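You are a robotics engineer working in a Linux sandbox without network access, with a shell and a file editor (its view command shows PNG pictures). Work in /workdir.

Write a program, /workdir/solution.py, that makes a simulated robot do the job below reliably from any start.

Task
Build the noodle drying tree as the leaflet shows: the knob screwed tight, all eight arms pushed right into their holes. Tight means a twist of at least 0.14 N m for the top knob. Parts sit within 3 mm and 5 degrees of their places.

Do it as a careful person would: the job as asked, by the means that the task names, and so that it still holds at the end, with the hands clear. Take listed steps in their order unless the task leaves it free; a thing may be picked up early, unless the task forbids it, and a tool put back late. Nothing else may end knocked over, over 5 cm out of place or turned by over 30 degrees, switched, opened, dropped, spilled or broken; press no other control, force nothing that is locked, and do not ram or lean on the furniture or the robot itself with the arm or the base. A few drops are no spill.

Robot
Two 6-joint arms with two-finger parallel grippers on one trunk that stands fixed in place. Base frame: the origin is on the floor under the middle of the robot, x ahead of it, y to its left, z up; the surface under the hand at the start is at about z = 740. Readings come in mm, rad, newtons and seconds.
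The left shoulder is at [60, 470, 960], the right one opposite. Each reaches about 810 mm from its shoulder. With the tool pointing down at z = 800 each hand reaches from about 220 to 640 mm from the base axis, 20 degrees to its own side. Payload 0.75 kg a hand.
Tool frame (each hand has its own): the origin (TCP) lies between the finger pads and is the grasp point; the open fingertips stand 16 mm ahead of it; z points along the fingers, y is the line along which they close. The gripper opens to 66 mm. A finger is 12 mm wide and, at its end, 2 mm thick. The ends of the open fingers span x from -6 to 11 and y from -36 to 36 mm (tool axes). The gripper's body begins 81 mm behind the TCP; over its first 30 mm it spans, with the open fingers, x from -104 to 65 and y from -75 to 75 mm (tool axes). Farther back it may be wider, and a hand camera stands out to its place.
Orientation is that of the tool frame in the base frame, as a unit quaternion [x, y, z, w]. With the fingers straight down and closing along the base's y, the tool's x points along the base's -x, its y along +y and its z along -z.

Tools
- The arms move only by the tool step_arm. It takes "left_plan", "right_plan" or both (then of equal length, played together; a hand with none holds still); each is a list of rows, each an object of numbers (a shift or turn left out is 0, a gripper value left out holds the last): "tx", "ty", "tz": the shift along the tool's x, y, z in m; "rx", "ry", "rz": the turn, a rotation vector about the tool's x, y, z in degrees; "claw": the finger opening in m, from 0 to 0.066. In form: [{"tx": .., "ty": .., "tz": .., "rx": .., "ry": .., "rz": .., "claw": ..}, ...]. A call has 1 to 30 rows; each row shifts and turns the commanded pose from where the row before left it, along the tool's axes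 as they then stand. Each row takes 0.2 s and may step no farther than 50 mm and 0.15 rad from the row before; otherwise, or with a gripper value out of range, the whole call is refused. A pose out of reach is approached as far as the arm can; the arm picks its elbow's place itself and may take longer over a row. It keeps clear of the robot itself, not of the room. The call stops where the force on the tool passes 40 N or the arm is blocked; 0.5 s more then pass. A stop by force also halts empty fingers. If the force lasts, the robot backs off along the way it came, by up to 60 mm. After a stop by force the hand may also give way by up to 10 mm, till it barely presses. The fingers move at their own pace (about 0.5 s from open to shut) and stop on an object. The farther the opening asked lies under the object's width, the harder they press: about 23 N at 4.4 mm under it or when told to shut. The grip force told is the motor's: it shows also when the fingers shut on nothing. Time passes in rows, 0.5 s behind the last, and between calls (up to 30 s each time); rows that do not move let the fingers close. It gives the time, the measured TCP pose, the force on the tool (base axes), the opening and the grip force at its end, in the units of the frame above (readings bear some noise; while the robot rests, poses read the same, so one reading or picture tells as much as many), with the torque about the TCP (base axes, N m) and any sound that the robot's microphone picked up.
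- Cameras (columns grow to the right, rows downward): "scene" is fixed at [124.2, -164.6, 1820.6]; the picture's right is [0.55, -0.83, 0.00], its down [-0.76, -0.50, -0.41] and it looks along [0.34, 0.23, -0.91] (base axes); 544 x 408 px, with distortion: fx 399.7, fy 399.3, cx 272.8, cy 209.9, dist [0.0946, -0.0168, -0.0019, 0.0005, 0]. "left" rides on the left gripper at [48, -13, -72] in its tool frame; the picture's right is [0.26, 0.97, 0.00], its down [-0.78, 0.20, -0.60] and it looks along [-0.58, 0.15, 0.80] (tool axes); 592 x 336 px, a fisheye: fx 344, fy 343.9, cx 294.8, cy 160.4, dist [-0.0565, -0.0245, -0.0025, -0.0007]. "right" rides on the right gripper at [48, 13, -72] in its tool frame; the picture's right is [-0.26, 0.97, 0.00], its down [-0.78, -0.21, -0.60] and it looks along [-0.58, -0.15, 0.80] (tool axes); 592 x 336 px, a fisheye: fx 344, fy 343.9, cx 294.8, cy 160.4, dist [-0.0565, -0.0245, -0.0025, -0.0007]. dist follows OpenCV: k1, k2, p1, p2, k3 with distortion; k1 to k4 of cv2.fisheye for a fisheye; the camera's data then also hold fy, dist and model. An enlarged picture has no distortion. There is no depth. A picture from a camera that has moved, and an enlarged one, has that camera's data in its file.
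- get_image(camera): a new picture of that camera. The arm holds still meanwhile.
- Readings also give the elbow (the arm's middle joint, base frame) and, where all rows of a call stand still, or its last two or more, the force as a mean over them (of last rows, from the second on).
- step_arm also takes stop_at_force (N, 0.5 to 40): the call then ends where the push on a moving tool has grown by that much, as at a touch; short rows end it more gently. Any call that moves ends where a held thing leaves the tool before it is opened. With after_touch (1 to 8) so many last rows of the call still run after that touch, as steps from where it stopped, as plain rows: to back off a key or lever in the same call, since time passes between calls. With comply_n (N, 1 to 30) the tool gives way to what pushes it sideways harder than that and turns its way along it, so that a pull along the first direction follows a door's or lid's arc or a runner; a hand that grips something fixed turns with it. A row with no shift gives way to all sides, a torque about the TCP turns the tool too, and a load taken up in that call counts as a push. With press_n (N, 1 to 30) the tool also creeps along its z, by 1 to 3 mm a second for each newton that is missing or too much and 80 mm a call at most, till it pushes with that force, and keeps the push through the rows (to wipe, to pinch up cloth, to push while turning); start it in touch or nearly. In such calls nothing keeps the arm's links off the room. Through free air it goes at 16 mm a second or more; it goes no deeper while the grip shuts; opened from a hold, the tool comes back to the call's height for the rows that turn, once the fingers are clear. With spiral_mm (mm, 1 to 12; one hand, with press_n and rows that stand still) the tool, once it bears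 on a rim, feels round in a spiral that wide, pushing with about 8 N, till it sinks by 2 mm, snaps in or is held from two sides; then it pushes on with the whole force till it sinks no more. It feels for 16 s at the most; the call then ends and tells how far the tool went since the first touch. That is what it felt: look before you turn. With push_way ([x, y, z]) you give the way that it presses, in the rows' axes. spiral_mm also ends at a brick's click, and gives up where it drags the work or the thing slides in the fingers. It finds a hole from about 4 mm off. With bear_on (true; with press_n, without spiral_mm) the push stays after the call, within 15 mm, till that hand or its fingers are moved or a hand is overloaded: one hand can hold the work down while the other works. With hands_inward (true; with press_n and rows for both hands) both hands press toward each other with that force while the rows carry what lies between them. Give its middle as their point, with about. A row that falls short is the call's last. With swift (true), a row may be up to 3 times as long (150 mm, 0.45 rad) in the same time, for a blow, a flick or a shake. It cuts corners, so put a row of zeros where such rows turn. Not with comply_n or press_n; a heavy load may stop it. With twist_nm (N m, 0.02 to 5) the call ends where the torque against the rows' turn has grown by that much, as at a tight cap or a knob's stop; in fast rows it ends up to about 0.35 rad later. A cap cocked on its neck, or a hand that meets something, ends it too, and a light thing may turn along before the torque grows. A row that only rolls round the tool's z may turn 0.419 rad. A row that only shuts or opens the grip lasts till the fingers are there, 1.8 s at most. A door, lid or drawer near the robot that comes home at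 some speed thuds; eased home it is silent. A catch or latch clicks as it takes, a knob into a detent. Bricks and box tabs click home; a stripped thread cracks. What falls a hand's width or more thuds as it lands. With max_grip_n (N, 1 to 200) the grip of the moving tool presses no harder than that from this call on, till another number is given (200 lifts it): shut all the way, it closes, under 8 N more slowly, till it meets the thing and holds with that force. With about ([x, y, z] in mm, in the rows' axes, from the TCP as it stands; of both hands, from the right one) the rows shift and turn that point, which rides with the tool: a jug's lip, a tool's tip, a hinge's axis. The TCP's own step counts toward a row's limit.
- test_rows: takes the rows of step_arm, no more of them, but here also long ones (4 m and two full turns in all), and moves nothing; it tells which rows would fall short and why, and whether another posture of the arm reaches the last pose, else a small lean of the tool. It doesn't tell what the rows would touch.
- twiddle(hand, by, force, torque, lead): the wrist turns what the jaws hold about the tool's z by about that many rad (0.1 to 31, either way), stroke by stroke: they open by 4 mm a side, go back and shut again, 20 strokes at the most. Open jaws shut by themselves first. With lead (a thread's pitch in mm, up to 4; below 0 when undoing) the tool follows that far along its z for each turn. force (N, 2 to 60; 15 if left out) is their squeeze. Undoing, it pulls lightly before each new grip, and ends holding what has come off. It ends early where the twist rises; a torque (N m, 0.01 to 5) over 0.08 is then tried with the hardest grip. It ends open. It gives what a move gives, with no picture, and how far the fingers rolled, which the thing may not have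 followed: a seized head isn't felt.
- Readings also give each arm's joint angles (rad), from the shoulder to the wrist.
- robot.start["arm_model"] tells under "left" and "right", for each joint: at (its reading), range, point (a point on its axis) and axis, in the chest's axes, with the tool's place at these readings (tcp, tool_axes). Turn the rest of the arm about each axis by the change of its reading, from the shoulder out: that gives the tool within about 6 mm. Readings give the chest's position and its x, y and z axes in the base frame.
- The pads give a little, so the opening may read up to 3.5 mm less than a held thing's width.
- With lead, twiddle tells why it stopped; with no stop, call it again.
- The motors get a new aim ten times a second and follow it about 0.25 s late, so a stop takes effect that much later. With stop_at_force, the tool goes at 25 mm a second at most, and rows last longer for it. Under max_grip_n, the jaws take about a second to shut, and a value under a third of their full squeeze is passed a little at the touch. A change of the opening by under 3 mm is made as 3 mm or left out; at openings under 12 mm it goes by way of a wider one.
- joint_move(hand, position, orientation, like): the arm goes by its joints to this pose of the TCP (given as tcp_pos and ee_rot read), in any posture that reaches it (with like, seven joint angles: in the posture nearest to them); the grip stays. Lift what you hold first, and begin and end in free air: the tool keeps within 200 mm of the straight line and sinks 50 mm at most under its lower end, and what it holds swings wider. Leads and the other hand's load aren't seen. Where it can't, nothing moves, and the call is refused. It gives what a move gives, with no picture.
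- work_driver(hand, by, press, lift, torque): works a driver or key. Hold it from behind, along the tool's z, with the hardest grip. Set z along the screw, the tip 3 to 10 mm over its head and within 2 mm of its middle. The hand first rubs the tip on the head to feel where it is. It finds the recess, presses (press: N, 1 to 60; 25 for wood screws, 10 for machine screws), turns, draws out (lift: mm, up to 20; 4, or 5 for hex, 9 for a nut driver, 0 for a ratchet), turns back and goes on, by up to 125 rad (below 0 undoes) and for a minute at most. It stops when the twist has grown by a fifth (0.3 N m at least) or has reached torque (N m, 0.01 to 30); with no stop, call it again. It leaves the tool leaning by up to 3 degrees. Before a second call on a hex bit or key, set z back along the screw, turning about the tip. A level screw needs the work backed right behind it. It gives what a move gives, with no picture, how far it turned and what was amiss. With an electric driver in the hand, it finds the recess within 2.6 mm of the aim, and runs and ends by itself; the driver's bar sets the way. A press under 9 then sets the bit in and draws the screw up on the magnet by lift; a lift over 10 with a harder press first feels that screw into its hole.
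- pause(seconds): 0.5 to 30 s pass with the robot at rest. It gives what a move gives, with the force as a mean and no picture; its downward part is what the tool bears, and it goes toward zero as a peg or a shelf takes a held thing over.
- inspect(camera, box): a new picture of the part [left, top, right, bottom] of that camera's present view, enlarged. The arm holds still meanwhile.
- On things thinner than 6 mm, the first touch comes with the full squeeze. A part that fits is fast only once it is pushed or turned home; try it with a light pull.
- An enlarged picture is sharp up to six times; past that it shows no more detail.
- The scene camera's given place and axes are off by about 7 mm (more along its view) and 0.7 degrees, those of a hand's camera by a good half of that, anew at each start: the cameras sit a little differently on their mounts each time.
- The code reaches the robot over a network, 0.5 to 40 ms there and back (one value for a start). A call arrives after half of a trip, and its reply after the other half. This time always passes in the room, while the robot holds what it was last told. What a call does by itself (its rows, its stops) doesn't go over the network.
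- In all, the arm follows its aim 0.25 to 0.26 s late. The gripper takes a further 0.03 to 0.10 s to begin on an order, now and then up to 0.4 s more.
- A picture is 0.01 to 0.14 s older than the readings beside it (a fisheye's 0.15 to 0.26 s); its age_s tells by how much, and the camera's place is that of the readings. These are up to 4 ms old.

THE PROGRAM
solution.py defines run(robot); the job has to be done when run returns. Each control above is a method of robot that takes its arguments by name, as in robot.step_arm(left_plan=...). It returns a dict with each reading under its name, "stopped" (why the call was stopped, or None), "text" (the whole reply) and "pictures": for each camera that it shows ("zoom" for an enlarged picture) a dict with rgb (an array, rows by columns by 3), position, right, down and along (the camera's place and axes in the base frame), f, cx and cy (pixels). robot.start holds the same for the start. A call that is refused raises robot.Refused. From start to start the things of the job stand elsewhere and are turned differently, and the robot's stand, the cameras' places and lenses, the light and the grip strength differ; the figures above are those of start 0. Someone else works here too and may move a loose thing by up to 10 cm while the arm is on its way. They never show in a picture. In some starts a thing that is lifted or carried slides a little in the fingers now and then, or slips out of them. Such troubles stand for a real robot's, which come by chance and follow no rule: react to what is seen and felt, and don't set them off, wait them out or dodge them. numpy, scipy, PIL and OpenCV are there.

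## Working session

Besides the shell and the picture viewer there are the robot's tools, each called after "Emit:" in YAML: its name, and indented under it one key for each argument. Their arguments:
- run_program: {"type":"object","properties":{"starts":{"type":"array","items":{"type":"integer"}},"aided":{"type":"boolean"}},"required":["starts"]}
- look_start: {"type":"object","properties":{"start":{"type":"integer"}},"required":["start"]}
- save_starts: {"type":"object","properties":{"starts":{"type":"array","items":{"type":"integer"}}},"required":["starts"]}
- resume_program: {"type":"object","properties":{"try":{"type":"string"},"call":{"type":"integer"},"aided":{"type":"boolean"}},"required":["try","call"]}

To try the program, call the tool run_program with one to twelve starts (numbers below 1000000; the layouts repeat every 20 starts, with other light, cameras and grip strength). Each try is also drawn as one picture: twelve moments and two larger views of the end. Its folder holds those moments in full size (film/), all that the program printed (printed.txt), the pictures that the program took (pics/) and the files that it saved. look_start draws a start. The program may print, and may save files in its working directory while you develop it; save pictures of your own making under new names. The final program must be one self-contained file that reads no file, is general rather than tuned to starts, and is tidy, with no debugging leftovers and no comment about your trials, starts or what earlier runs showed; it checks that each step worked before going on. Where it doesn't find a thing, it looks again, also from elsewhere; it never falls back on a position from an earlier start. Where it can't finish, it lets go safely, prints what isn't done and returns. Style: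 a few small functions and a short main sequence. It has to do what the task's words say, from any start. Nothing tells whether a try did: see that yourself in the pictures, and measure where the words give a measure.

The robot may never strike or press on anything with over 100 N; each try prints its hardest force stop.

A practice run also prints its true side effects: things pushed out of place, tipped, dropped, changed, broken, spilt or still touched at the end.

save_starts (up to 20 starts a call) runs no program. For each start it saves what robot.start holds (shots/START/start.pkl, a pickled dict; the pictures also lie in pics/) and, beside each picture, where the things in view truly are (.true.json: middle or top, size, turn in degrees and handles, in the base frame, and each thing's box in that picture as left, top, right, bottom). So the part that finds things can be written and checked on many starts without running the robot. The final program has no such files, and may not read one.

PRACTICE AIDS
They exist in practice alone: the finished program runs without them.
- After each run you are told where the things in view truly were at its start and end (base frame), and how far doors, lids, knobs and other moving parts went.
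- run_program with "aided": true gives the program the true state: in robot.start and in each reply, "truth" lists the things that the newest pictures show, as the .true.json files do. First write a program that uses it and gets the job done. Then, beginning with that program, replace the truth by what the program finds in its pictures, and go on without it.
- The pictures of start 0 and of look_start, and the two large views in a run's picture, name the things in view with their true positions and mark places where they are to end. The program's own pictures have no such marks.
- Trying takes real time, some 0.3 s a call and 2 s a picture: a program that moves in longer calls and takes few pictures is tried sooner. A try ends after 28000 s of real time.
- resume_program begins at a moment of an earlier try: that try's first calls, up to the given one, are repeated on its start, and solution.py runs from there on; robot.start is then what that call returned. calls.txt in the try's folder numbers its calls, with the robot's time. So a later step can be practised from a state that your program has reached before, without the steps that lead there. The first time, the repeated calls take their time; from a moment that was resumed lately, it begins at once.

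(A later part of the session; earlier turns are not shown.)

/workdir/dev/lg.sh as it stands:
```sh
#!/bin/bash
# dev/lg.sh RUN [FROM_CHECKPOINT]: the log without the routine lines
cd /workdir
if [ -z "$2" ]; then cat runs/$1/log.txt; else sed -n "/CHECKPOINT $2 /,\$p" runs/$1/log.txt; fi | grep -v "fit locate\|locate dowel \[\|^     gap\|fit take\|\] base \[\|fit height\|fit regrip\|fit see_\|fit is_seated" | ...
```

Emit:
run_program:
  starts: [61,63,64,66,69,71,72,75,76,77,78,79]
  aided: true

```text
start 61: the program ran to its end; ended at 2800 s after 1615 calls; force stops 0; side effects: none; picture: runs/098_start61/film.png
truly, at the start (base frame, mm): weighted tree base middle [557.0, 116.0, 756.0], turned -173.0 degrees; square post middle [488.0, 475.0, 765.0], turned -90.0 degrees; long sleeve middle [574.0, 412.0, 798.0], turned -168.0 degrees; dark hub middle [399.0, 364.0, 760.0], turned -109.0 degrees; short sleeve middle [639.0, 273.0, 760.0], turned -178.0 degrees; red hub middle [492.0, 260.0, 760.0], turned 130.0 degrees; thick washer middle [511.0, 378.0, 752.0], turned 111.0 degrees; dowel arm middle [526.0, -68.0, 762.0], turned -11.0 degrees; dowel arm middle [519.0, -103.0, 762.0], turned -11.0 degrees; dowel arm middle [513.0, -137.0, 762.0], turned -11.0 degrees; dowel arm middle [506.0, -171.0, 762.0], turned -11.0 degrees; dowel arm middle [499.0, -206.0, 762.0], turned -11.0 degrees; dowel arm middle [492.0, -240.0, 762.0], turned -11.0 degrees; dowel arm middle [486.0, -274.0, 762.0], turned -11.0 degrees; dowel arm middle [479.0, -309.0, 762.0], turned -11.0 degrees; top knob middle [370.0, 142.0, 754.0], turned -24.0 degrees
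truly, at the end (base frame, mm): weighted tree base middle [377.0, 99.0, 756.0], turned -172.0 degrees; square post middle [378.0, 98.0, 863.0], turned -82.0 degrees; long sleeve middle [377.0, 98.0, 822.0], turned 51.0 degrees; dark hub middle [378.0, 98.0, 884.0], turned -82.0 degrees; short sleeve middle [378.0, 98.0, 916.0], turned -83.0 degrees; red hub middle [379.0, 98.0, 948.0], turned -170.0 degrees; thick washer middle [378.0, 98.0, 965.0], turned 126.0 degrees; dowel arm middle [459.0, 110.0, 881.0], turned 8.0 degrees; dowel arm middle [389.0, 17.0, 881.0], turned 98.0 degrees; dowel arm middle [367.0, 179.0, 881.0], turned 97.0 degrees; dowel arm middle [297.0, 86.0, 881.0], turned 9.0 degrees; dowel arm middle [446.0, 51.0, 945.0], turned 146.0 degrees; dowel arm middle [426.0, 164.0, 945.0], turned 55.0 degrees; dowel arm middle [333.0, 30.0, 945.0], turned 56.0 degrees; dowel arm middle [310.0, 144.0, 945.0], turned 147.0 degrees; top knob middle [379.0, 97.0, 984.0], turned -177.0 degrees

start 63: the program ran to its end; ended at 2447 s after 1397 calls; force stops 0; side effects: none; picture: runs/098_start63/film.png
truly, at the start (base frame, mm): weighted tree base middle [444.0, 77.0, 756.0], turned -98.0 degrees; square post middle [437.0, 475.0, 765.0], turned -90.0 degrees; long sleeve middle [544.0, 360.0, 798.0], turned 175.0 degrees; dark hub middle [332.0, 372.0, 760.0], turned 13.0 degrees; short sleeve middle [582.0, 412.0, 760.0], turned 29.0 degrees; red hub middle [334.0, 243.0, 760.0], turned -180.0 degrees; thick washer middle [492.0, 425.0, 752.0], turned 58.0 degrees; dowel arm middle [401.0, -70.0, 762.0], turned 10.0 degrees; dowel arm middle [407.0, -105.0, 762.0], turned 10.0 degrees; dowel arm middle [413.0, -139.0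, 762.0], turned 10.0 degrees; dowel arm middle [419.0, -173.0, 762.0], turned 10.0 degrees; dowel arm middle [425.0, -208.0, 762.0], turned 10.0 degrees; dowel arm middle [432.0, -242.0, 762.0], turned 10.0 degrees; dowel arm middle [438.0, -277.0, 762.0], turned 10.0 degrees; dowel arm middle [444.0, -311.0, 762.0], turned 10.0 degrees; top knob middle [452.0, 233.0, 762.0], turned -179.0 degrees
truly, at the end (base frame, mm): weighted tree base middle [345.0, 69.0, 756.0], turned -100.0 degrees; square post middle [346.0, 68.0, 863.0], turned -100.0 degrees; long sleeve middle [346.0, 68.0, 822.0], turned -134.0 degrees; dark hub middle [346.0, 68.0, 884.0], turned 80.0 degrees; short sleeve middle [346.0, 68.0, 916.0], turned -162.0 degrees; red hub middle [346.0, 68.0, 948.0], turned -99.0 degrees; thick washer middle [346.0, 68.0, 965.0], turned -70.0 degrees; dowel arm middle [427.0, 55.0, 881.0], turned -9.0 degrees; dowel arm middle [361.0, 148.0, 881.0], turned -101.0 degrees; dowel arm middle [332.0, -12.0, 881.0], turned 80.0 degrees; dowel arm middle [265.0, 81.0, 881.0], turned 170.0 degrees; dowel arm middle [414.0, 114.0, 945.0], turned -146.0 degrees; dowel arm middle [395.0, 1.0, 945.0], turned -54.0 degrees; dowel arm middle [298.0, 135.0, 945.0], turned -54.0 degrees; dowel arm middle [281.0, 19.0, 945.0], turned -143.0 degrees; top knob middle [346.0, 68.0, 984.0], turned 167.0 degrees

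start 64: the program ran to its end; ended at 2489 s after 1405 calls; force stops 0; side effects: none; picture: runs/098_start64/film.png
truly, at the start (base frame, mm): weighted tree base middle [475.0, 81.0, 756.0], turned -72.0 degrees; square post middle [438.0, 475.0, 765.0], turned -90.0 degrees; long sleeve middle [534.0, 373.0, 798.0], turned 19.0 degrees; dark hub middle [347.0, 398.0, 760.0], turned -56.0 degrees; short sleeve middle [603.0, 213.0, 760.0], turned -155.0 degrees; red hub middle [347.0, 259.0, 760.0], turned -84.0 degrees; thick washer middle [457.0, 528.0, 744.0], turned 23.0 degrees; dowel arm middle [478.0, -88.0, 762.0], turned 1.0 degrees; dowel arm middle [479.0, -123.0, 762.0], turned 1.0 degrees; dowel arm middle [479.0, -158.0, 762.0], turned 1.0 degrees; dowel arm middle [480.0, -193.0, 762.0], turned 1.0 degrees; dowel arm middle [481.0, -228.0, 762.0], turned 1.0 degrees; dowel arm middle [481.0, -263.0, 762.0], turned 1.0 degrees; dowel arm middle [482.0, -298.0, 762.0], turned 1.0 degrees; dowel arm middle [482.0, -333.0, 762.0], turned 1.0 degrees; top knob middle [487.0, 323.0, 762.0], turned -6.0 degrees
truly, at the end (base frame, mm): weighted tree base middle [341.0, 69.0, 756.0], turned -66.0 degrees; long sleeve middle [341.0, 69.0, 822.0], turned -117.0 degrees; dark hub middle [340.0, 69.0, 884.0], turned -156.0 degrees; short sleeve middle [340.0, 69.0, 916.0], turned -42.0 degrees; red hub middle [339.0, 69.0, 948.0], turned 24.0 degrees; thick washer middle [340.0, 69.0, 965.0], turned -139.0 degrees; dowel arm middle [416.0, 101.0, 881.0], turned -158.0 degrees; dowel arm middle [307.0, 146.0, 881.0], turned 113.0 degrees; dowel arm middle [265.0, 37.0, 881.0], turned 24.0 degrees; dowel arm middle [481.0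, -226.0, 762.0], turned -179.0 degrees; dowel arm middle [417.0, 40.0, 945.0], turned -20.0 degrees; dowel arm middle [369.0, 145.0, 945.0], turned -111.0 degrees; dowel arm middle [485.0, -331.0, 762.0], turned 1.0 degrees; top knob middle [339.0, 69.0, 984.0], turned -45.0 degrees; hub board middle [435.0, 360.0, 751.0], turned -90.0 degrees
Stopped: it did not work out in many tries. Not done: arm, arm, arm, last check of the arms.

start 66: the program ran to its end; ended at 757 s after 447 calls; force stops 0; side effects: hw tree long on the floor; picture: runs/098_start66/film.png
truly, at the start (base frame, mm): weighted tree base middle [504.0, 71.0, 756.0], turned -163.0 degrees; square post middle [527.0, 486.0, 765.0], turned -99.0 degrees; long sleeve middle [598.0, 394.0, 798.0], turned -136.0 degrees; dark hub middle [402.0, 442.0, 760.0], turned 166.0 degrees; short sleeve middle [648.0, 232.0, 755.0], turned 77.0 degrees; red hub middle [366.0, 308.0, 760.0], turned -142.0 degrees; thick washer middle [534.0, 379.0, 752.0], turned -118.0 degrees; dowel arm middle [481.0, -83.0, 762.0], turned 9.0 degrees; dowel arm middle [487.0, -117.0, 762.0], turned 9.0 degrees; dowel arm middle [493.0, -152.0, 762.0], turned 9.0 degrees; dowel arm middle [498.0, -186.0, 762.0], turned 9.0 degrees; dowel arm middle [504.0, -221.0, 762.0], turned 9.0 degrees; dowel arm middle [510.0, -255.0, 762.0], turned 9.0 degrees; dowel arm middle [515.0, -290.0, 762.0], turned 9.0 degrees; dowel arm middle [521.0, -325.0, 762.0], turned 9.0 degrees; top knob middle [457.0, 241.0, 762.0], turned 40.0 degrees
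truly, at the end (base frame, mm): weighted tree base middle [380.0, 106.0, 756.0], turned -158.0 degrees; square post middle [380.0, 106.0, 862.0], turned -158.0 degrees; long sleeve middle [265.0, 158.0, 50.0], turned 47.0 degrees; dark hub middle [402.0, 442.0, 760.0], turned 166.0 degrees; short sleeve middle [648.0, 232.0, 755.0], turned 77.0 degrees; red hub middle [366.0, 308.0, 760.0], turned -142.0 degrees; thick washer middle [534.0, 379.0, 752.0], turned -118.0 degrees; dowel arm middle [481.0, -83.0, 762.0], turned 9.0 degrees; dowel arm middle [487.0, -117.0, 762.0], turned 9.0 degrees; dowel arm middle [493.0, -152.0, 762.0], turned 9.0 degrees; dowel arm middle [498.0, -186.0, 762.0], turned 9.0 degrees; dowel arm middle [504.0, -221.0, 762.0], turned 9.0 degrees; dowel arm middle [510.0, -255.0, 762.0], turned 9.0 degrees; dowel arm middle [515.0, -290.0, 762.0], turned 9.0 degrees; dowel arm middle [521.0, -325.0, 762.0], turned 9.0 degrees; top knob middle [457.0, 241.0, 762.0], turned 40.0 degrees
Stopped: found no long sleeve on the table. Not done: long sleeve, dark hub, short sleeve, red hub, washer, knob, arm, arm, arm, arm, arm, arm, arm, arm, last check of the arms.

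start 69: the program ran to its end; ended at 2633 s after 1539 calls; force stops 0; side effects: none; picture: runs/098_start69/film.png
truly, at the start (base frame, mm): weighted tree base middle [474.0, 14.0, 756.0], turned -169.0 degrees; square post middle [438.0, 425.0, 765.0], turned -90.0 degrees; long sleeve middle [445.0, 352.0, 798.0], turned 40.0 degrees; dark hub middle [353.0, 361.0, 760.0], turned -132.0 degrees; short sleeve middle [567.0, 152.0, 764.0], turned -17.0 degrees; red hub middle [389.0, 160.0, 759.0], turned 128.0 degrees; thick washer middle [522.0, 352.0, 752.0], turned -40.0 degrees; dowel arm middle [390.0, -120.0, 762.0], turned 3.0 degrees; dowel arm middle [392.0, -155.0, 762.0], turned 3.0 degrees; dowel arm middle [393.0, -190.0, 762.0], turned 3.0 degrees; dowel arm middle [395.0, -225.0, 762.0], turned 3.0 degrees; dowel arm middle [397.0, -260.0, 762.0], turned 3.0 degrees; dowel arm middle [398.0, -295.0, 762.0], turned 3.0 degrees; dowel arm middle [400.0, -330.0, 762.0], turned 3.0 degrees; dowel arm middle [401.0, -365.0, 762.0], turned 3.0 degrees; top knob middle [450.0, 265.0, 762.0], turned 103.0 degrees
truly, at the end (base frame, mm): weighted tree base middle [337.0, 23.0, 756.0], turned -164.0 degrees; long sleeve middle [337.0, 23.0, 822.0], turned -74.0 degrees; dark hub middle [337.0, 22.0, 884.0], turned 106.0 degrees; short sleeve middle [338.0, 22.0, 916.0], turned 29.0 degrees; red hub middle [338.0, 22.0, 948.0], turned -161.0 degrees; thick washer middle [337.0, 22.0, 965.0], turned -155.0 degrees; dowel arm middle [416.0, 43.0, 881.0], turned 14.0 degrees; dowel arm middle [360.0, -56.0, 881.0], turned -74.0 degrees; dowel arm middle [315.0, 101.0, 881.0], turned -74.0 degrees; dowel arm middle [259.0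, 0.0, 881.0], turned -164.0 degrees; dowel arm middle [412.0, -15.0, 945.0], turned -27.0 degrees; dowel arm middle [374.0, 98.0, 945.0], turned -115.0 degrees; dowel arm middle [304.0, -52.0, 945.0], turned -114.0 degrees; dowel arm middle [262.0, 58.0, 945.0], turned 155.0 degrees; top knob middle [338.0, 22.0, 984.0], turned 83.0 degrees

start 71: the program ran to its end; ended at 2516 s after 1455 calls; force stops 0; side effects: none; picture: runs/098_start71/film.png
truly, at the start (base frame, mm): weighted tree base middle [458.0, 3.0, 756.0], turned 98.0 degrees; square post middle [363.0, 413.0, 765.0], turned -82.0 degrees; long sleeve middle [470.0, 351.0, 798.0], turned -82.0 degrees; dark hub middle [285.0, 291.0, 760.0], turned 13.0 degrees; short sleeve middle [621.0, 192.0, 760.0], turned -71.0 degrees; red hub middle [279.0, 163.0, 760.0], turned 96.0 degrees; thick washer middle [419.0, 300.0, 752.0], turned -5.0 degrees; dowel arm middle [378.0, -121.0, 762.0], turned 0.0 degrees; dowel arm middle [378.0, -156.0, 762.0], turned 0.0 degrees; dowel arm middle [379.0, -191.0, 762.0], turned 0.0 degrees; dowel arm middle [379.0, -226.0, 762.0], turned 0.0 degrees; dowel arm middle [379.0, -261.0, 762.0], turned 0.0 degrees; dowel arm middle [379.0, -296.0, 762.0], turned 0.0 degrees; dowel arm middle [379.0, -331.0, 762.0], turned 0.0 degrees; dowel arm middle [380.0, -366.0, 762.0], turned 0.0 degrees; top knob middle [367.0, 182.0, 762.0], turned 47.0 degrees
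truly, at the end (base frame, mm): weighted tree base middle [340.0, 28.0, 756.0], turned 102.0 degrees; long sleeve middle [339.0, 28.0, 822.0], turned 164.0 degrees; dark hub middle [340.0, 27.0, 884.0], turned 102.0 degrees; short sleeve middle [340.0, 27.0, 916.0], turned 134.0 degrees; red hub middle [340.0, 26.0, 948.0], turned -166.0 degrees; thick washer middle [340.0, 26.0, 965.0], turned -141.0 degrees; dowel arm middle [420.0, 45.0, 881.0], turned 13.0 degrees; dowel arm middle [358.0, -52.0, 881.0], turned -77.0 degrees; dowel arm middle [323.0, 107.0, 881.0], turned -78.0 degrees; dowel arm middle [260.0, 10.0, 881.0], turned -168.0 degrees; dowel arm middle [409.0, -17.0, 945.0], turned -33.0 degrees; dowel arm middle [381.0, 97.0, 945.0], turned -121.0 degrees; dowel arm middle [298.0, -44.0, 945.0], turned -121.0 degrees; dowel arm middle [269.0, 67.0, 945.0], turned 150.0 degrees; top knob middle [340.0, 26.0, 984.0], turned 37.0 degrees; hub board middle [375.0, 300.0, 751.0], turned -83.0 degrees

start 72: the program ran to its end; ended at 2776 s after 1573 calls; force stops 0; side effects: none; picture: runs/098_start72/film.png
truly, at the start (base frame, mm): weighted tree base middle [586.0, 35.0, 756.0], turned -167.0 degrees; square post middle [489.0, 414.0, 765.0], turned -92.0 degrees; long sleeve middle [442.0, 477.0, 790.0], turned -80.0 degrees; dark hub middle [418.0, 351.0, 760.0], turned -178.0 degrees; short sleeve middle [715.0, 238.0, 760.0], turned 148.0 degrees; red hub middle [355.0, 237.0, 760.0], turned 176.0 degrees; thick washer middle [571.0, 349.0, 752.0], turned 20.0 degrees; dowel arm middle [466.0, -136.0, 762.0], turned -13.0 degrees; dowel arm middle [458.0, -171.0, 762.0], turned -13.0 degrees; dowel arm middle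 [450.0, -205.0, 762.0], turned -13.0 degrees; dowel arm middle [442.0, -239.0, 762.0], turned -13.0 degrees; dowel arm middle [434.0, -273.0, 762.0], turned -13.0 degrees; dowel arm middle [427.0, -307.0, 762.0], turned -13.0 degrees; dowel arm middle [419.0, -341.0, 762.0], turned -13.0 degrees; dowel arm middle [411.0, -375.0, 762.0], turned -13.0 degrees; top knob middle [428.0, 208.0, 762.0], turned -166.0 degrees
truly, at the end (base frame, mm): weighted tree base middle [370.0, 51.0, 756.0], turned -165.0 degrees; long sleeve middle [370.0, 51.0, 822.0], turned 144.0 degrees; dark hub middle [370.0, 51.0, 884.0], turned -165.0 degrees; short sleeve middle [370.0, 52.0, 916.0], turned 24.0 degrees; red hub middle [370.0, 52.0, 948.0], turned -71.0 degrees; thick washer middle [370.0, 52.0, 965.0], turned -20.0 degrees; dowel arm middle [449.0, 72.0, 881.0], turned 14.0 degrees; dowel arm middle [391.0, -27.0, 881.0], turned 105.0 degrees; dowel arm middle [349.0, 130.0, 881.0], turned 105.0 degrees; dowel arm middle [291.0, 30.0, 881.0], turned -164.0 degrees; dowel arm middle [444.0, 16.0, 945.0], turned -26.0 degrees; dowel arm middle [404.0, 127.0, 945.0], turned -114.0 degrees; dowel arm middle [336.0, -23.0, 945.0], turned -114.0 degrees; dowel arm middle [296.0, 87.0, 945.0], turned 155.0 degrees; top knob middle [370.0, 52.0, 984.0], turned 171.0 degrees

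start 75: the program ran to its end; ended at 2495 s after 1473 calls; force stops 0; side effects: none; picture: runs/098_start75/film.png
truly, at the start (base frame, mm): weighted tree base middle [427.0, 35.0, 756.0], turned -121.0 degrees; square post middle [445.0, 419.0, 765.0], turned -90.0 degrees; long sleeve middle [529.0, 340.0, 798.0], turned -138.0 degrees; dark hub middle [363.0, 329.0, 760.0], turned -90.0 degrees; short sleeve middle [649.0, 157.0, 760.0], turned 171.0 degrees; red hub middle [372.0, 248.0, 760.0], turned -105.0 degrees; thick washer middle [345.0, 468.0, 749.0], turned -95.0 degrees; dowel arm middle [379.0, -135.0, 762.0], turned 4.0 degrees; dowel arm middle [381.0, -170.0, 762.0], turned 4.0 degrees; dowel arm middle [383.0, -205.0, 762.0], turned 4.0 degrees; dowel arm middle [386.0, -239.0, 762.0], turned 4.0 degrees; dowel arm middle [388.0, -274.0, 762.0], turned 4.0 degrees; dowel arm middle [391.0, -309.0, 762.0], turned 4.0 degrees; dowel arm middle [393.0, -344.0, 762.0], turned 4.0 degrees; dowel arm middle [396.0, -379.0, 762.0], turned 4.0 degrees; top knob middle [480.0, 215.0, 762.0], turned 175.0 degrees
truly, at the end (base frame, mm): weighted tree base middle [344.0, 47.0, 756.0], turned -126.0 degrees; square post middle [344.0, 46.0, 863.0], turned -126.0 degrees; long sleeve middle [344.0, 47.0, 822.0], turned -99.0 degrees; dark hub middle [344.0, 47.0, 884.0], turned -36.0 degrees; short sleeve middle [344.0, 47.0, 916.0], turned -121.0 degrees; red hub middle [344.0, 46.0, 948.0], turned 145.0 degrees; thick washer middle [344.0, 46.0, 965.0], turned 109.0 degrees; dowel arm middle [409.0, -2.0, 881.0], turned -37.0 degrees; dowel arm middle [393.0, 112.0, 881.0], turned -127.0 degrees; dowel arm middle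 [295.0, -19.0, 881.0], turned -127.0 degrees; dowel arm middle [278.0, 95.0, 881.0], turned 143.0 degrees; dowel arm middle [425.0, 61.0, 945.0], turned 11.0 degrees; dowel arm middle [358.0, -34.0, 945.0], turned -80.0 degrees; dowel arm middle [330.0, 127.0, 945.0], turned 100.0 degrees; dowel arm middle [264.0, 32.0, 945.0], turned -170.0 degrees; top knob middle [344.0, 46.0, 984.0], turned 163.0 degrees

start 76: the program ran to its end; ended at 2926 s after 1681 calls; force stops 0; side effects: none; picture: runs/098_start76/film.png
truly, at the start (base frame, mm): weighted tree base middle [499.0, 37.0, 756.0], turned 59.0 degrees; square post middle [488.0, 425.0, 765.0], turned -90.0 degrees; long sleeve middle [496.0, 473.0, 790.0], turned -175.0 degrees; dark hub middle [568.0, 373.0, 760.0], turned 178.0 degrees; short sleeve middle [664.0, 206.0, 760.0], turned -12.0 degrees; red hub middle [534.0, 221.0, 760.0], turned -34.0 degrees; thick washer middle [380.0, 365.0, 752.0], turned -95.0 degrees; dowel arm middle [509.0, -129.0, 762.0], turned -5.0 degrees; dowel arm middle [506.0, -164.0, 762.0], turned -5.0 degrees; dowel arm middle [503.0, -199.0, 762.0], turned -5.0 degrees; dowel arm middle [500.0, -234.0, 762.0], turned -5.0 degrees; dowel arm middle [497.0, -269.0, 762.0], turned -5.0 degrees; dowel arm middle [495.0, -304.0, 762.0], turned -5.0 degrees; dowel arm middle [492.0, -339.0, 762.0], turned -5.0 degrees; dowel arm middle [489.0, -373.0, 762.0], turned -5.0 degrees; top knob middle [304.0, 111.0, 754.0], turned -18.0 degrees
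truly, at the end (base frame, mm): weighted tree base middle [398.0, 61.0, 756.0], turned 59.0 degrees; long sleeve middle [399.0, 61.0, 822.0], turned -151.0 degrees; dark hub middle [399.0, 61.0, 884.0], turned 149.0 degrees; short sleeve middle [399.0, 61.0, 916.0], turned -147.0 degrees; red hub middle [398.0, 61.0, 948.0], turned -118.0 degrees; thick washer middle [398.0, 61.0, 965.0], turned 131.0 degrees; dowel arm middle [469.0, 19.0, 881.0], turned 149.0 degrees; dowel arm middle [439.0, 132.0, 881.0], turned 60.0 degrees; dowel arm middle [357.0, -9.0, 881.0], turned 60.0 degrees; dowel arm middle [328.0, 103.0, 881.0], turned 149.0 degrees; dowel arm middle [476.0, 86.0, 945.0], turned 18.0 degrees; dowel arm middle [422.0, -17.0, 945.0], turned -73.0 degrees; dowel arm middle [373.0, 139.0, 945.0], turned -72.0 degrees; dowel arm middle [319.0, 39.0, 945.0], turned -165.0 degrees; top knob middle [399.0, 61.0, 984.0], turned 92.0 degrees

start 77: the program ran to its end; ended at 2618 s after 1526 calls; force stops 0; side effects: none; picture: runs/098_start77/film.png
truly, at the start (base frame, mm): weighted tree base middle [508.0, 78.0, 756.0], turned 1.0 degrees; square post middle [538.0, 475.0, 765.0], turned -90.0 degrees; long sleeve middle [637.0, 431.0, 798.0], turned 168.0 degrees; dark hub middle [394.0, 413.0, 758.0], turned -134.0 degrees; short sleeve middle [717.0, 351.0, 760.0], turned 75.0 degrees; red hub middle [436.0, 217.0, 760.0], turned 138.0 degrees; thick washer middle [557.0, 363.0, 752.0], turned 14.0 degrees; dowel arm middle [539.0, -72.0, 762.0], turned 4.0 degrees; dowel arm middle [542.0, -107.0, 762.0], turned 4.0 degrees; dowel arm middle [544.0, -142.0, 762.0], turned 4.0 degrees; dowel arm middle [547.0, -177.0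, 762.0], turned 4.0 degrees; dowel arm middle [549.0, -212.0, 762.0], turned 4.0 degrees; dowel arm middle [551.0, -247.0, 762.0], turned 4.0 degrees; dowel arm middle [554.0, -282.0, 762.0], turned 4.0 degrees; dowel arm middle [556.0, -317.0, 762.0], turned 4.0 degrees; top knob middle [567.0, 310.0, 762.0], turned -4.0 degrees
truly, at the end (base frame, mm): weighted tree base middle [416.0, 91.0, 756.0], turned 5.0 degrees; long sleeve middle [417.0, 90.0, 822.0], turned -151.0 degrees; dark hub middle [417.0, 90.0, 884.0], turned 95.0 degrees; short sleeve middle [417.0, 90.0, 916.0], turned 111.0 degrees; red hub middle [418.0, 89.0, 948.0], turned -173.0 degrees; thick washer middle [417.0, 89.0, 965.0], turned 13.0 degrees; dowel arm middle [499.0, 97.0, 881.0], turned 5.0 degrees; dowel arm middle [426.0, 9.0, 881.0], turned 96.0 degrees; dowel arm middle [410.0, 171.0, 881.0], turned 95.0 degrees; dowel arm middle [336.0, 82.0, 881.0], turned 5.0 degrees; dowel arm middle [484.0, 40.0, 945.0], turned 144.0 degrees; dowel arm middle [468.0, 153.0, 945.0], turned 51.0 degrees; dowel arm middle [368.0, 24.0, 945.0], turned 53.0 degrees; dowel arm middle [353.0, 139.0, 945.0], turned -38.0 degrees; top knob middle [418.0, 89.0, 984.0], turned -29.0 degrees

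start 78: the program ran to its end; ended at 3319 s after 1986 calls; force stops 0; side effects: none; picture: runs/098_start78/film.png
truly, at the start (base frame, mm): weighted tree base middle [485.0, 31.0, 756.0], turned -121.0 degrees; square post middle [487.0, 425.0, 765.0], turned -90.0 degrees; long sleeve middle [517.0, 340.0, 798.0], turned 70.0 degrees; dark hub middle [358.0, 335.0, 760.0], turned 130.0 degrees; short sleeve middle [633.0, 163.0, 760.0], turned 6.0 degrees; red hub middle [418.0, 197.0, 760.0], turned -147.0 degrees; thick washer middle [487.0, 465.0, 750.0], turned -178.0 degrees; dowel arm middle [464.0, -120.0, 762.0], turned 5.0 degrees; dowel arm middle [467.0, -155.0, 762.0], turned 5.0 degrees; dowel arm middle [470.0, -190.0, 762.0], turned 5.0 degrees; dowel arm middle [474.0, -225.0, 762.0], turned 5.0 degrees; dowel arm middle [477.0, -260.0, 762.0], turned 5.0 degrees; dowel arm middle [480.0, -295.0, 762.0], turned 5.0 degrees; dowel arm middle [484.0, -329.0, 762.0], turned 5.0 degrees; dowel arm middle [487.0, -364.0, 762.0], turned 5.0 degrees; top knob middle [522.0, 225.0, 762.0], turned 149.0 degrees
truly, at the end (base frame, mm): weighted tree base middle [393.0, 56.0, 756.0], turned -123.0 degrees; long sleeve middle [394.0, 56.0, 822.0], turned 113.0 degrees; dark hub middle [394.0, 56.0, 884.0], turned 57.0 degrees; short sleeve middle [394.0, 56.0, 916.0], turned 94.0 degrees; red hub middle [395.0, 57.0, 948.0], turned -121.0 degrees; thick washer middle [394.0, 57.0, 965.0], turned 37.0 degrees; dowel arm middle [463.0, 10.0, 881.0], turned 146.0 degrees; dowel arm middle [439.0, 124.0, 881.0], turned 56.0 degrees; dowel arm middle [349.0, -12.0, 881.0], turned 57.0 degrees; dowel arm middle [325.0, 102.0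, 881.0], turned 147.0 degrees; dowel arm middle [476.0, 74.0, 945.0], turned -169.0 degrees; dowel arm middle [417.0, -22.0, 945.0], turned 106.0 degrees; dowel arm middle [374.0, 137.0, 945.0], turned -75.0 degrees; dowel arm middle [316.0, 35.0, 945.0], turned 16.0 degrees; top knob middle [395.0, 57.0, 984.0], turned 139.0 degrees

start 79: the program ran to its end; ended at 2603 s after 1494 calls; force stops 0; side effects: none; picture: runs/098_start79/film.png
truly, at the start (base frame, mm): weighted tree base middle [445.0, -42.0, 756.0], turned -19.0 degrees; square post middle [438.0, 375.0, 765.0], turned -90.0 degrees; long sleeve middle [553.0, 258.0, 798.0], turned -135.0 degrees; dark hub middle [355.0, 285.0, 760.0], turned -90.0 degrees; short sleeve middle [583.0, 201.0, 760.0], turned 165.0 degrees; red hub middle [322.0, 185.0, 760.0], turned -90.0 degrees; thick washer middle [509.0, 425.0, 744.0], turned 177.0 degrees; dowel arm middle [437.0, -179.0, 762.0], turned 0.0 degrees; dowel arm middle [437.0, -214.0, 762.0], turned 0.0 degrees; dowel arm middle [437.0, -249.0, 762.0], turned 0.0 degrees; dowel arm middle [437.0, -284.0, 762.0], turned 0.0 degrees; dowel arm middle [437.0, -319.0, 762.0], turned 0.0 degrees; dowel arm middle [437.0, -354.0, 762.0], turned 0.0 degrees; dowel arm middle [437.0, -389.0, 762.0], turned 0.0 degrees; dowel arm middle [437.0, -424.0, 762.0], turned 0.0 degrees; top knob middle [473.0, 146.0, 762.0], turned -90.0 degrees
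truly, at the end (base frame, mm): weighted tree base middle [348.0, -50.0, 756.0], turned -22.0 degrees; long sleeve middle [348.0, -50.0, 822.0], turned 127.0 degrees; dark hub middle [347.0, -51.0, 884.0], turned -112.0 degrees; short sleeve middle [347.0, -51.0, 916.0], turned 98.0 degrees; red hub middle [347.0, -51.0, 948.0], turned 159.0 degrees; thick washer middle [348.0, -51.0, 965.0], turned 39.0 degrees; dowel arm middle [422.0, -83.0, 881.0], turned -24.0 degrees; dowel arm middle [378.0, 25.0, 881.0], turned 68.0 degrees; dowel arm middle [317.0, -127.0, 881.0], turned 68.0 degrees; dowel arm middle [271.0, -21.0, 881.0], turned 159.0 degrees; dowel arm middle [422.0, -16.0, 945.0], turned 25.0 degrees; dowel arm middle [381.0, -126.0, 945.0], turned -66.0 degrees; dowel arm middle [312.0, 23.0, 945.0], turned 116.0 degrees; dowel arm middle [273.0, -86.0, 945.0], turned -155.0 degrees; top knob middle [347.0, -51.0, 984.0], turned 167.0 degrees
```

```bash
cd /workdir; grep -c "Trying again" runs/098*/log.txt | tr '\n' ' '; echo; grep -H "Trying again" runs/098*/log.txt | sed 's/runs.098_start//; s/.log.txt//' | sort | uniq -c | cut -c1-200; echo; grep -H "catch:" runs/098*/log.txt | sed 's/runs.098_start//; s/.log.txt//' | cut -c1-230; echo; grep -c "push home" runs/098*/log.txt | tr '\n' ' '; W=220 dev/lg.sh 098_start66
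```

```text
runs/098_start61/log.txt:1 runs/098_start63/log.txt:0 runs/098_start64/log.txt:17 runs/098_start66/log.txt:2 runs/098_start69/log.txt:1 runs/098_start71/log.txt:1 runs/098_start72/log.txt:1 runs/098_start75/log.txt:1 runs/098_start76/log.txt:0 runs/098_start77/log.txt:2 runs/098_start78/log.txt:1 runs/098_start79/log.txt:1 
      1 61:Trying again: the short sleeve is no longer where it was.
     13 64:Trying again: no place for the left camera.
      1 64:Trying again: out of reach for the left arm.
      3 64:Trying again: the dowel did not go in.
      1 66:Trying again: the left arm fell short: stopped in row 7 (left hand): the held thing left the tool; the commanded pose is now the measured one.
      1 66:Trying again: the long sleeve or the tree is not seen where it should be.
      1 69:Trying again: the dowel did not go in.
      1 71:Trying again: the dowel did not go in.
      1 72:Trying again: the knob did not go in.
      1 75:Trying again: the dark hub is no longer where it was.
      1 77:Trying again: out of reach for the left arm.
      1 77:Trying again: the short sleeve is no longer where it was.
      1 78:Trying again: the dowel did not go in.
      1 79:Trying again: the dowel did not go in.

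61:[670 t1218 c83]   catch: rise 5.2 washer [0.82 0.38 4.95] share 0.39  | TRUE washer [377.0, 99.0, 970.0] y132.0 t0 [965.0, 974.0] | TRUE knob [377.0, 99.0, 995.0] y-178.0 t0 [981.0, 1010.0]
63:[565 t1022 c73]   catch: rise 9.6 washer [0.53 0.1  9.39] share 0.38  | TRUE washer [346.0, 68.0, 974.0] y-58.0 t0 [969.0, 979.0] | TRUE knob [346.0, 67.0, 1000.0] y158.0 t0 [985.0, 1014.0]
64:[569 t1045 c70]   catch: rise 6.9 washer [0.71 1.04 6.96] share 0.39  | TRUE washer [341.0, 69.0, 972.0] y-123.0 t0 [967.0, 976.0] | TRUE knob [341.0, 69.0, 997.0] y-49.0 t0 [983.0, 1012.0]
69:[555 t1003 c70]   catch: rise 6.2 washer [0.8  0.14 5.9 ] share 0.35  | TRUE washer [337.0, 22.0, 971.0] y-141.0 t0 [966.0, 975.0] | TRUE knob [337.0, 22.0, 996.0] y82.0 t0 [982.0, 1011.0]
71:[562 t1018 c71]   catch: rise 7.1 washer [0.63 1.31 7.04] share 0.35  | TRUE washer [339.0, 28.0, 972.0] y-132.0 t0 [967.0, 976.0] | TRUE knob [340.0, 29.0, 997.0] y32.0 t0 [983.0, 1012.0]
72:[563 t1030 c68]   catch: rise 4.8 washer [-1.24  1.19 -0.46] share 0.48  | TRUE washer [370.0, 51.0, 965.0] y-10.0 t0 [960.0, 969.0] | TRUE knob [372.0, 50.0, 998.0] y161.0 t4 [982.0, 1014.0]
72:[598 t1095 c71]   catch: rise 6.4 washer [1.59 0.81 6.31] share 0.30  | TRUE washer [371.0, 50.0, 971.0] y-10.0 t0 [966.0, 976.0] | TRUE knob [371.0, 51.0, 997.0] y160.0 t0 [982.0, 1011.0]
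75:[627 t1101 c79]   catch: rise 8.5 washer [0.18 0.79 8.37] share 0.41  | TRUE washer [343.0, 45.0, 973.0] y122.0 t0 [968.0, 978.0] | TRUE knob [343.0, 45.0, 999.0] y154.0 t0 [984.0, 1013.0]
76:[565 t1040 c74]   catch: rise 5.7 washer [1.54 1.02 5.76] share 0.37  | TRUE washer [399.0, 61.0, 971.0] y142.0 t0 [966.0, 976.0] | TRUE knob [399.0, 61.0, 997.0] y89.0 t0 [982.0, 1011.0]
77:[641 t1136 c79]   catch: rise 9.3 washer [-0.06  0.82  8.97] share 0.35  | TRUE washer [416.0, 90.0, 973.0] y19.0 t0 [969.0, 978.0] | TRUE knob [416.0, 90.0, 999.0] y-30.0 t0 [985.0, 1014.0]
78:[576 t1026 c72]   catch: rise 7.3 washer [ 1.31 -0.85  7.2 ] share 0.32  | TRUE washer [395.0, 53.0, 972.0] y43.0 t1 [967.0, 977.0] | TRUE knob [395.0, 54.0, 997.0] y131.0 t1 [983.0, 1012.0]
79:[575 t1091 c71]   catch: rise 9.4 washer [0.93 1.32 9.54] share 0.41  | TRUE washer [347.0, -51.0, 975.0] y50.0 t0 [970.0, 979.0] | TRUE knob [347.0, -51.0, 1000.0] y158.0 t0 [986.0, 1015.0]

runs/098_start61/log.txt:0 runs/098_start63/log.txt:0 runs/098_start64/log.txt:0 runs/098_start66/log.txt:0 runs/098_start69/log.txt:1 runs/098_start71/log.txt:0 runs/098_start72/log.txt:1 runs/098_start75/log.txt:0 runs/098_start76/log.txt:2 runs/098_start77/log.txt:0 runs/098_start78/log.txt:5 runs/098_start79/log.txt:0 [78 t130 c7] sweep [561.3  367.53 744.  ]
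survey [('parts board', [516.0, 367.0, 744.0]), ('dowel board', [504.0, -211.0, 744.0]), ('base', [510.0, 64.0, 756.0]), ('post', [539.0, 480.0, 765.0]), ('red hub', [375.0, 303.0, 760.0]), ('dark hub', [413.0, 437.0, 76
CHECKPOINT 1 at call 105 t=179 cpu=35
[109 t209 c35] locate post [539.13 480.44 764.64] z[ 0.98 -0.17  0.  ] yaw 80.0  | TRUE post [527.0, 486.0, 765.0] y-99.0 t90 [758.0, 772.0]
[109 t209 c35] take post left lean 68 h -39 open 30 at [539.13 480.44 764.64]
       fit sight base 0.74 d [-1.    0.81  2.82] [-0.   -0.    0.17] | post 0.74 d [0.01 1.05 2.  ] [-0.05 -0.09 -0.27]
[159 t305 c38] seated post True [ 0. -0.  0.]  | TRUE post [504.0, 71.0, 863.0] y-163.0 t0 [748.0, 977.0]
CHECKPOINT 2 at call 159 t=305 cpu=38
     spot [-130   40    0] []
[163 t310 c39] take post left lean 68 h -42 open 30 at [510.59  64.91 862.48]
     spot [0 0 0] []
CHECKPOINT 3 at call 186 t=351 cpu=40
[198 t372 c41] locate long sleeve [609.54 386.58 798.18] z[-0.  0.  1.] yaw 0.0  | TRUE long sleeve [598.0, 394.0, 798.0] y-136.0 t0 [748.0, 848.0]
[198 t372 c42] take long sleeve left lean 65 h 24 open 48 at [609.54 386.58 798.18]
       fit sight base 0.00 d [-1.78  3.45 -1.71] [0.   0.   0.22] | long sleeve 0.76 d [ 0.24 -0.52  0.21] [ 0.66 -0.08  0.01]
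Trying again: the left arm fell short: stopped in row 7 (left hand): the held thing left the tool; the commanded pose is now the measured one.
     at counted>mount>seat_part>lower>glide>follow>follow>play>play
[252 t473 c44] sweep [382.27 113.38 754.62]
Trying again: the long sleeve or the tree is not seen where it should be.
     at counted>mount>is_seated>see_on_post>measure>measure
[284 t514 c46] sweep [386.1 101.7 740. ]
[308 t542 c51] sweep [432.   0. 740.]
[332 t576 c57] sweep [432. 320. 740.]
[356 t610 c61] sweep [ 432. -320.  740.]
[394 t670 c65] locate long sleeve None  | TRUE long sleeve [265.0, 158.0, 50.0] y47.0 t0 [0.0, 100.0]
[394 t670 c67] sweep [652. 320. 740.]
[420 t709 c71] sweep [612.   0. 740.]
Stopped: found no long sleeve on the table. Not done: long sleeve, dark hub, short sleeve, red hub, washer, knob, arm, arm, arm, arm, arm, arm, arm, arm, last check of the arms.
```

```bash
cd /workdir && W=200 dev/lg.sh 098_start64 11 | head -120
```

```text
CHECKPOINT 11 at call 811 t=1486 cpu=86
[815 t1493 c87] take dowel right lean 62 h 27 open 25 at [ 486.78 -158.45  763.27]
[835 t1528 c89] take dowel left lean 60 h 42 open 25 at [ 452.43   -1.11 1028.59]
       fit sight base 0.76 d [ 0.71 -0.44  0.3 ] [-0.   -0.   -0.15] | dowel 0.87 d [1.35 0.63 0.39] [0.32 0.13 0.52]
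[883 t1610 c91]   height 14.6 off [0.28 1.62] tilt [ 0.54 -0.23] TRUE h 13.8 dz 0.0 hub [342.0, 69.0, 884.0] y-156.0 dowel y115.0 t26 
[886 t1614 c91]   height 5.2 off [0.44 0.54] tilt [0.91 0.04] TRUE h 4.0 dz 0.0 hub [343.0, 70.0, 884.0] y-157.0 dowel y114.0 t27 
[889 t1618 c91]   height 2.8 off [ 2.52 -0.35] tilt [ 2.14 -1.75] TRUE h 2.7 dz 0.0 hub [346.0, 65.0, 885.0] y-157.0 dowel y112.0 t27 
[906 t1652 c93] seated dowel True [ 5.   -1.97 -0.59] TRUE h 1.4 dz -3.0 hub [341.0, 69.0, 884.0] y-156.0 dowel y112.0 t25 ALL d-65:-0.6 d23:-0.5 d113:1.4 YAW dark:0 red :1 top :21
CHECKPOINT 12 at call 906 t=1652 cpu=93
[912 t1667 c94] take dowel right lean 75 h 17 open 25 at [ 487.73 -192.03  763.29]
       fit sight base 0.71 d [-0.38 -1.64 -1.08] [ 0.    0.   -0.06] | dowel 0.84 d [-0.42  0.71 -0.76] [ 0.12 -0.29  0.68]
[948 t1727 c97]   height 15.0 off [0.03 1.22] tilt [0.34 0.17] TRUE h 14.7 dz 1.0 hub [342.0, 70.0, 884.0] y-156.0 dowel y24.0 t3 
[951 t1730 c97]   height 6.6 off [0.03 0.27] tilt [ 0.02 -0.04] TRUE h 5.7 dz 0.0 hub [341.0, 69.0, 884.0] y-156.0 dowel y24.0 t3 
[954 t1734 c97]   height 0.0 off [ 0.76 -0.03] tilt [0.43 0.15] TRUE h -1.4 dz 0.0 hub [342.0, 69.0, 884.0] y-156.0 dowel y24.0 t3 
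[957 t1736 c98]   height 0.1 off [1.13 0.17] tilt [1.14 1.16] TRUE h -0.5 dz 1.0 hub [344.0, 72.0, 884.0] y-156.0 dowel y24.0 t3 
[972 t1762 c99] seated dowel True [3.35 0.43 0.24] TRUE h -0.8 dz -3.0 hub [341.0, 69.0, 884.0] y-157.0 dowel y23.0 t3 ALL d-158:-0.8 d-67:-0.5 d22:0.1 d112:1.9 YAW dark:-1 red :0 top :21
CHECKPOINT 13 at call 972 t=1762 cpu=99
[979 t1778 c100] take dowel right lean 75 h 26 open 25 at [ 488.23 -226.34  763.35]
       fit sight base 0.77 d [-2.01 -0.2  -0.23] [ 0.    0.   -0.03] | dowel 0.26 d [ 2.64  1.45 -2.12] [ 0.72  1.81 -1.24]
[1016 t1835 c102]   height 18.0 off [2.37 1.66] tilt [-0.87  0.16] TRUE h 17.0 dz -2.0 hub [337.0, 70.0, 948.0] y24.0 dowel y-26.0 t26 
[1019 t1839 c102]   height 18.1 off [ 2.75 -0.48] tilt [-1.66  0.3 ] TRUE h 16.8 dz -1.0 hub [335.0, 71.0, 948.0] y24.0 dowel y-27.0 t27 
[1033 t1860 c102]   height 18.0 off [1.24 1.01] tilt [-0.65  0.21] TRUE h 16.7 dz -1.0 hub [338.0, 70.0, 948.0] y24.0 dowel y-26.0 t27 
[1036 t1863 c102]   height 17.8 off [1.31 1.86] tilt [-1.47  0.34] TRUE h 16.7 dz 1.0 hub [335.0, 71.0, 948.0] y24.0 dowel y-26.0 t28 
[1039 t1866 c103]   height 17.8 off [0.76 2.11] tilt [-1.93  0.47] TRUE h 15.4 dz 2.0 hub [334.0, 71.0, 948.0] y24.0 dowel y-26.0 t28 
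[1049 t1882 c103]   height 18.2 off [0.54 1.58] tilt [-1.08  0.31] TRUE h 18.0 dz 1.0 hub [336.0, 71.0, 948.0] y24.0 dowel y-25.0 t26 
[1052 t1885 c103]   height 18.1 off [-0.77  1.22] tilt [-1.65  0.4 ] TRUE h 16.1 dz 3.0 hub [335.0, 71.0, 948.0] y24.0 dowel y-26.0 t28 
Trying again: the dowel did not go in.
     at counted>mount>seat_part>insert>back_out
       fit sight base 0.78 d [-1.74 -0.82 -0.14] [-0.   -0.   -0.02] | dowel 0.27 d [-2.81  0.87 -0.36] [-0.13 -0.34  0.01]
[1084 t1943 c105]   height 14.9 off [2.89 0.58] tilt [-0.1   0.12] TRUE h 17.0 dz -3.0 hub [340.0, 70.0, 948.0] y24.0 dowel y-24.0 t26 
[1087 t1947 c106]   height 15.1 off [ 5.42 -0.25] tilt [-1.73  0.45] TRUE h 17.4 dz -3.0 hub [334.0, 71.0, 948.0] y24.0 dowel y-26.0 t27 
[1098 t1964 c106]   height 15.7 off [ 3.01 -0.69] tilt [-0.05  0.09] TRUE h 17.7 dz -3.0 hub [340.0, 70.0, 948.0] y24.0 dowel y-25.0 t27 
[1101 t1967 c106]   height 15.2 off [ 5.17 -1.1 ] tilt [-1.05  0.47] TRUE h 17.7 dz -4.0 hub [336.0, 71.0, 948.0] y24.0 dowel y-26.0 t26 
[1104 t1970 c107]   height 14.6 off [ 5.84 -0.42] tilt [-1.71  0.49] TRUE h 16.4 dz -4.0 hub [334.0, 71.0, 949.0] y24.0 dowel y-25.0 t27 
[1113 t1984 c107]   height 16.2 off [2.25 0.37] tilt [-0.02  0.06] TRUE h 18.7 dz -2.0 hub [340.0, 70.0, 948.0] y23.0 dowel y-24.0 t26 
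[1116 t1988 c107]   height 15.0 off [4.13 0.85] tilt [-1.39  0.59] TRUE h 17.7 dz -2.0 hub [335.0, 72.0, 948.0] y24.0 dowel y-26.0 t26 
[1119 t1992 c107]   height 15.3 off [5.68 0.56] tilt [-2.66  0.44] TRUE h 17.7 dz -2.0 hub [331.0, 71.0, 948.0] y23.0 dowel y-25.0 t27 
Trying again: the dowel did not go in.
     at counted>mount>seat_part>insert>back_out
       fit sight base 0.76 d [-1.61 -1.29  0.27] [-0.   -0.    0.01] | dowel 0.44 d [-0.01  0.4  -0.39] [-0.8  -2.05 -6.18]
[1156 t2059 c110]   height 15.6 off [1.19 0.49] tilt [-0.46  0.21] TRUE h 17.7 dz 0.0 hub [339.0, 70.0, 948.0] y23.0 dowel y-19.0 t26 
[1159 t2062 c110]   height 15.7 off [2.94 0.33] tilt [-1.62  0.53] TRUE h 17.7 dz 0.0 hub [335.0, 71.0, 948.0] y24.0 dowel y-19.0 t27 
[1168 t2076 c110]   height 15.9 off [ 1.32 -0.72] tilt [-0.26  0.19] TRUE h 18.7 dz -1.0 hub [339.0, 70.0, 948.0] y24.0 dowel y-18.0 t26 
[1171 t2079 c110]   height 15.7 off [1.   0.79] tilt [-0.87  0.49] TRUE h 18.0 dz 1.0 hub [337.0, 71.0, 948.0] y24.0 dowel y-18.0 t27 
[1174 t2082 c111]   height 15.6 off [2.75 0.85] tilt [-1.49  0.58] TRUE h 18.3 dz 0.0 hub [335.0, 72.0, 948.0] y24.0 dowel y-19.0 t27 
[1177 t2085 c111]   height 15.9 off [3.28 0.84] tilt [-2.2   0.64] TRUE h 17.4 dz 1.0 hub [333.0, 72.0, 948.0] y24.0 dowel y-19.0 t27 
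[1184 t2096 c111]   height 17.0 off [-0.04  0.7 ] tilt [-0.27  0.2 ] TRUE h 20.2 dz 1.0 hub [339.0, 70.0, 948.0] y24.0 dowel y-18.0 t26 
[1187 t2099 c112]   height 15.4 off [0.56 1.09] tilt [-0.79  0.42] TRUE h 18.0 dz 1.0 hub [337.0, 71.0, 948.0] y24.0 dowel y-18.0 t27 
[1190 t2102 c112]   height 15.3 off [2.25 1.96] tilt [-1.72  0.56] TRUE h 18.9 dz 1.0 hub [334.0, 72.0, 948.0] y24.0 dowel y-19.0 t27 
Trying again: the dowel did not go in.
     at counted>mount>seat_part>insert>back_out
[1198 t2119 c112] put down dowel
[1216 t2158 c113] take dowel right lean 75 h 26 open 25 at [ 488.76 -261.11  762.91]
       fit sight base 0.76 d [-1.96 -0.92  0.03] [ 0.    0.   -0.01] | dowel 0.86 d [-0.38 -0.51  0.16] [ 0.   -0.02 -0.01]
[1255 t2218 c115]   height 15.9 off [-0.22  2.45] tilt [-0.3   0.27] TRUE h 15.7 dz 1.0 hub [339.0, 70.0, 948.0] y24.0 dowel y-20.0 t27 
[1258 t2222 c115]   height 11.4 off [ 0.09 -0.71] tilt [-0.12  0.27] TRUE h 10.7 dz 1.0 hub [340.0, 70.0, 948.0] y26.0 dowel y-21.0 t28 
[1261 t2225 c115]   height 4.6 off [ 0.37 -0.98] tilt [-0.11  0.42] TRUE h 4.0 dz 0.0 hub [340.0, 71.0, 948.0] y26.0 dowel y-20.0 t28 
[1264 t2229 c116]   height 1.9 off [2.19 0.57] tilt [-0.85  1.01] TRUE h 2.4 dz 0.0 hub [337.0, 73.0, 948.0] y26.0 dowel y-19.0 t28 
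[1267 t2232 c116]   height -0.3 off [2.02 0.55] tilt [-1.11  1.09] TRUE h 0.2 dz 1.0 hub [336.0, 73.0, 948.0] y26.0 dowel y-19.0 t27 
[1282 t2260 c118] seated dowel True [ 2.96 -0.36  0.17] TRUE h 0.2 dz -3.0 hub [340.0, 70.0, 948.0] y26.0 dowel y-19.0 t28 ALL d-156:-1.0 d-65:-0.6 d23:-0.5 d113:1.8 r-18:0.2 YAW dark:0 red :2 top :22
CHECKPOINT 14 at call 1282 t=2260 cpu=118
[1289 t2276 c118] take dowel right lean 70 h 27 open 25 at [ 489.11 -294.58  763.4 ]
[1308 t2309 c120] take dowel left lean 60 h 20 open 25 at [ 454.61   -0.99 1029.37]
       fit sight base 0.67 d [ 0.97  0.17 -0.84] [-0.   -0.   -0.04] | dowel 0.86 d [ 1.11 -0.2  -0.62] [-0.29  0.09 -0.18]
[1354 t2389 c123]   height 16.8 off [0.95 0.59] tilt [ 0.01 -0.72] TRUE h 16.4 dz -1.0 hub [340.0, 68.0, 948.0] y26.0 dowel y-108.0 t31 
[1357 t2392 c123]   height 16.7 off [1.01 0.27] tilt [-0.52 -1.47] TRUE h 16.4 dz 0.0 hub [339.0, 65.0, 948.0] y26.0 dowel y-108.0 t31 
[1360 t2396 c123]   height 16.2 off [1.78 0.69] tilt [-0.53 -2.06] TRUE h 16.7 dz 0.0 hub [338.0, 63.0, 949.0] y25.0 dowel y-108.0 t31 
[1370 t2411 c124]   height 15.0 off [0.91 2.58] tilt [-0.24 -0.22] TRUE h 15.1 dz -1.0 hub [340.0, 69.0, 948.0] y25.0 dowel y-109.0 t31 
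[1373 t2415 c124]   height 14.4 off [ 2.15 -0.22] tilt [-0.39 -1.85] TRUE h 13.9 dz -1.0 hub [339.0, 64.0, 949.0] y25.0 dowel y-111.0 t31 
[1376 t2419 c124]   height 20.2 off [-0.53  1.39] tilt [-0.19 -0.28] TRUE h 20.2 dz 0.0 hub [340.0, 69.0, 948.0] y24.0 dowel y-110.0 t31 
[1379 t2422 c124]   height 17.3 off [0.58 0.7 ] tilt [-0.18 -0.31] TRUE h 17.0 dz -1.0 hub [340.0, 69.0, 948.0] y24.0 dowel y-111.0 t31 
[1382 t2425 c125]   height 14.3 off [0.11 0.15] tilt [-0.22 -0.32] TRUE h 13.9 dz 0.0 hub [340.0, 69.0, 948.0] y24.0 dowel y-111.0 t31 
[1385 t2429 c125]   height 7.2 off [-0.37  1.72] tilt [-0.06 -0.32] TRUE h 7.0 dz 0.0 hub [340.0, 69.0, 948.0] y23.0 dowel y-110.0 t31 
[1388 t2433 c125]   height 0.2 off [-0.3   0.04] tilt [-0.1 -0.3] TRUE h 0.1 dz 0.0 hub [340.0, 69.0, 948.0] y23.0 dowel y-112.0 t30 
[1391 t2435 c125]   height -0.8 off [ 0.77 -0.57] tilt [-0.09 -0.92] TRUE h -0.8 dz -1.0 hub [340.0, 67.0, 948.0] y23.0 dowel y-112.0 t31 
Trying again: out of reach for the left arm.
     at counted>mount>seat_part>insert>let_go>glide
Trying again: no place for the left camera.
     at counted>mount>is_seated>see_in_hub>watch
Trying again: no place for the left camera.
     at counted>mount>is_seated>see_in_hub>watch
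Trying again: no place for the left camera.
     at counted>mount>is_seated>see_in_hub>watch
Trying again: no place for the left camera.
     at counted>mount>is_seated>see_in_hub>watch
Trying again: no place for the left camera.
     at counted>mount>is_seated>see_in_hub>watch
Trying again: no place for the left camera.
     at counted>mount>is_seated>see_in_hub>watch
Trying again: no place for the left camera.
     at counted>mount>is_seated>see_in_hub>watch
Trying again: no place for the left camera.
     at counted>mount>is_seated>see_in_hub>watch
Trying again: no place for the left camera.
     at counted>mount>is_seated>see_in_hub>watch
Trying again: no place for the left camera.
     at counted>mount>is_seated>see_in_hub>watch
Trying again: no place for the left camera.
     at counted>mount>is_seated>see_in_hub>watch
Trying again: no place for the left camera.
     at counted>mount>is_seated>see_in_hub>watch
Trying again: no place for the left camera.
     at counted>mount>is_seated>see_in_hub>watch
Stopped: it did not work out in many tries. Not done: arm, arm, arm, last check of the arms.
```

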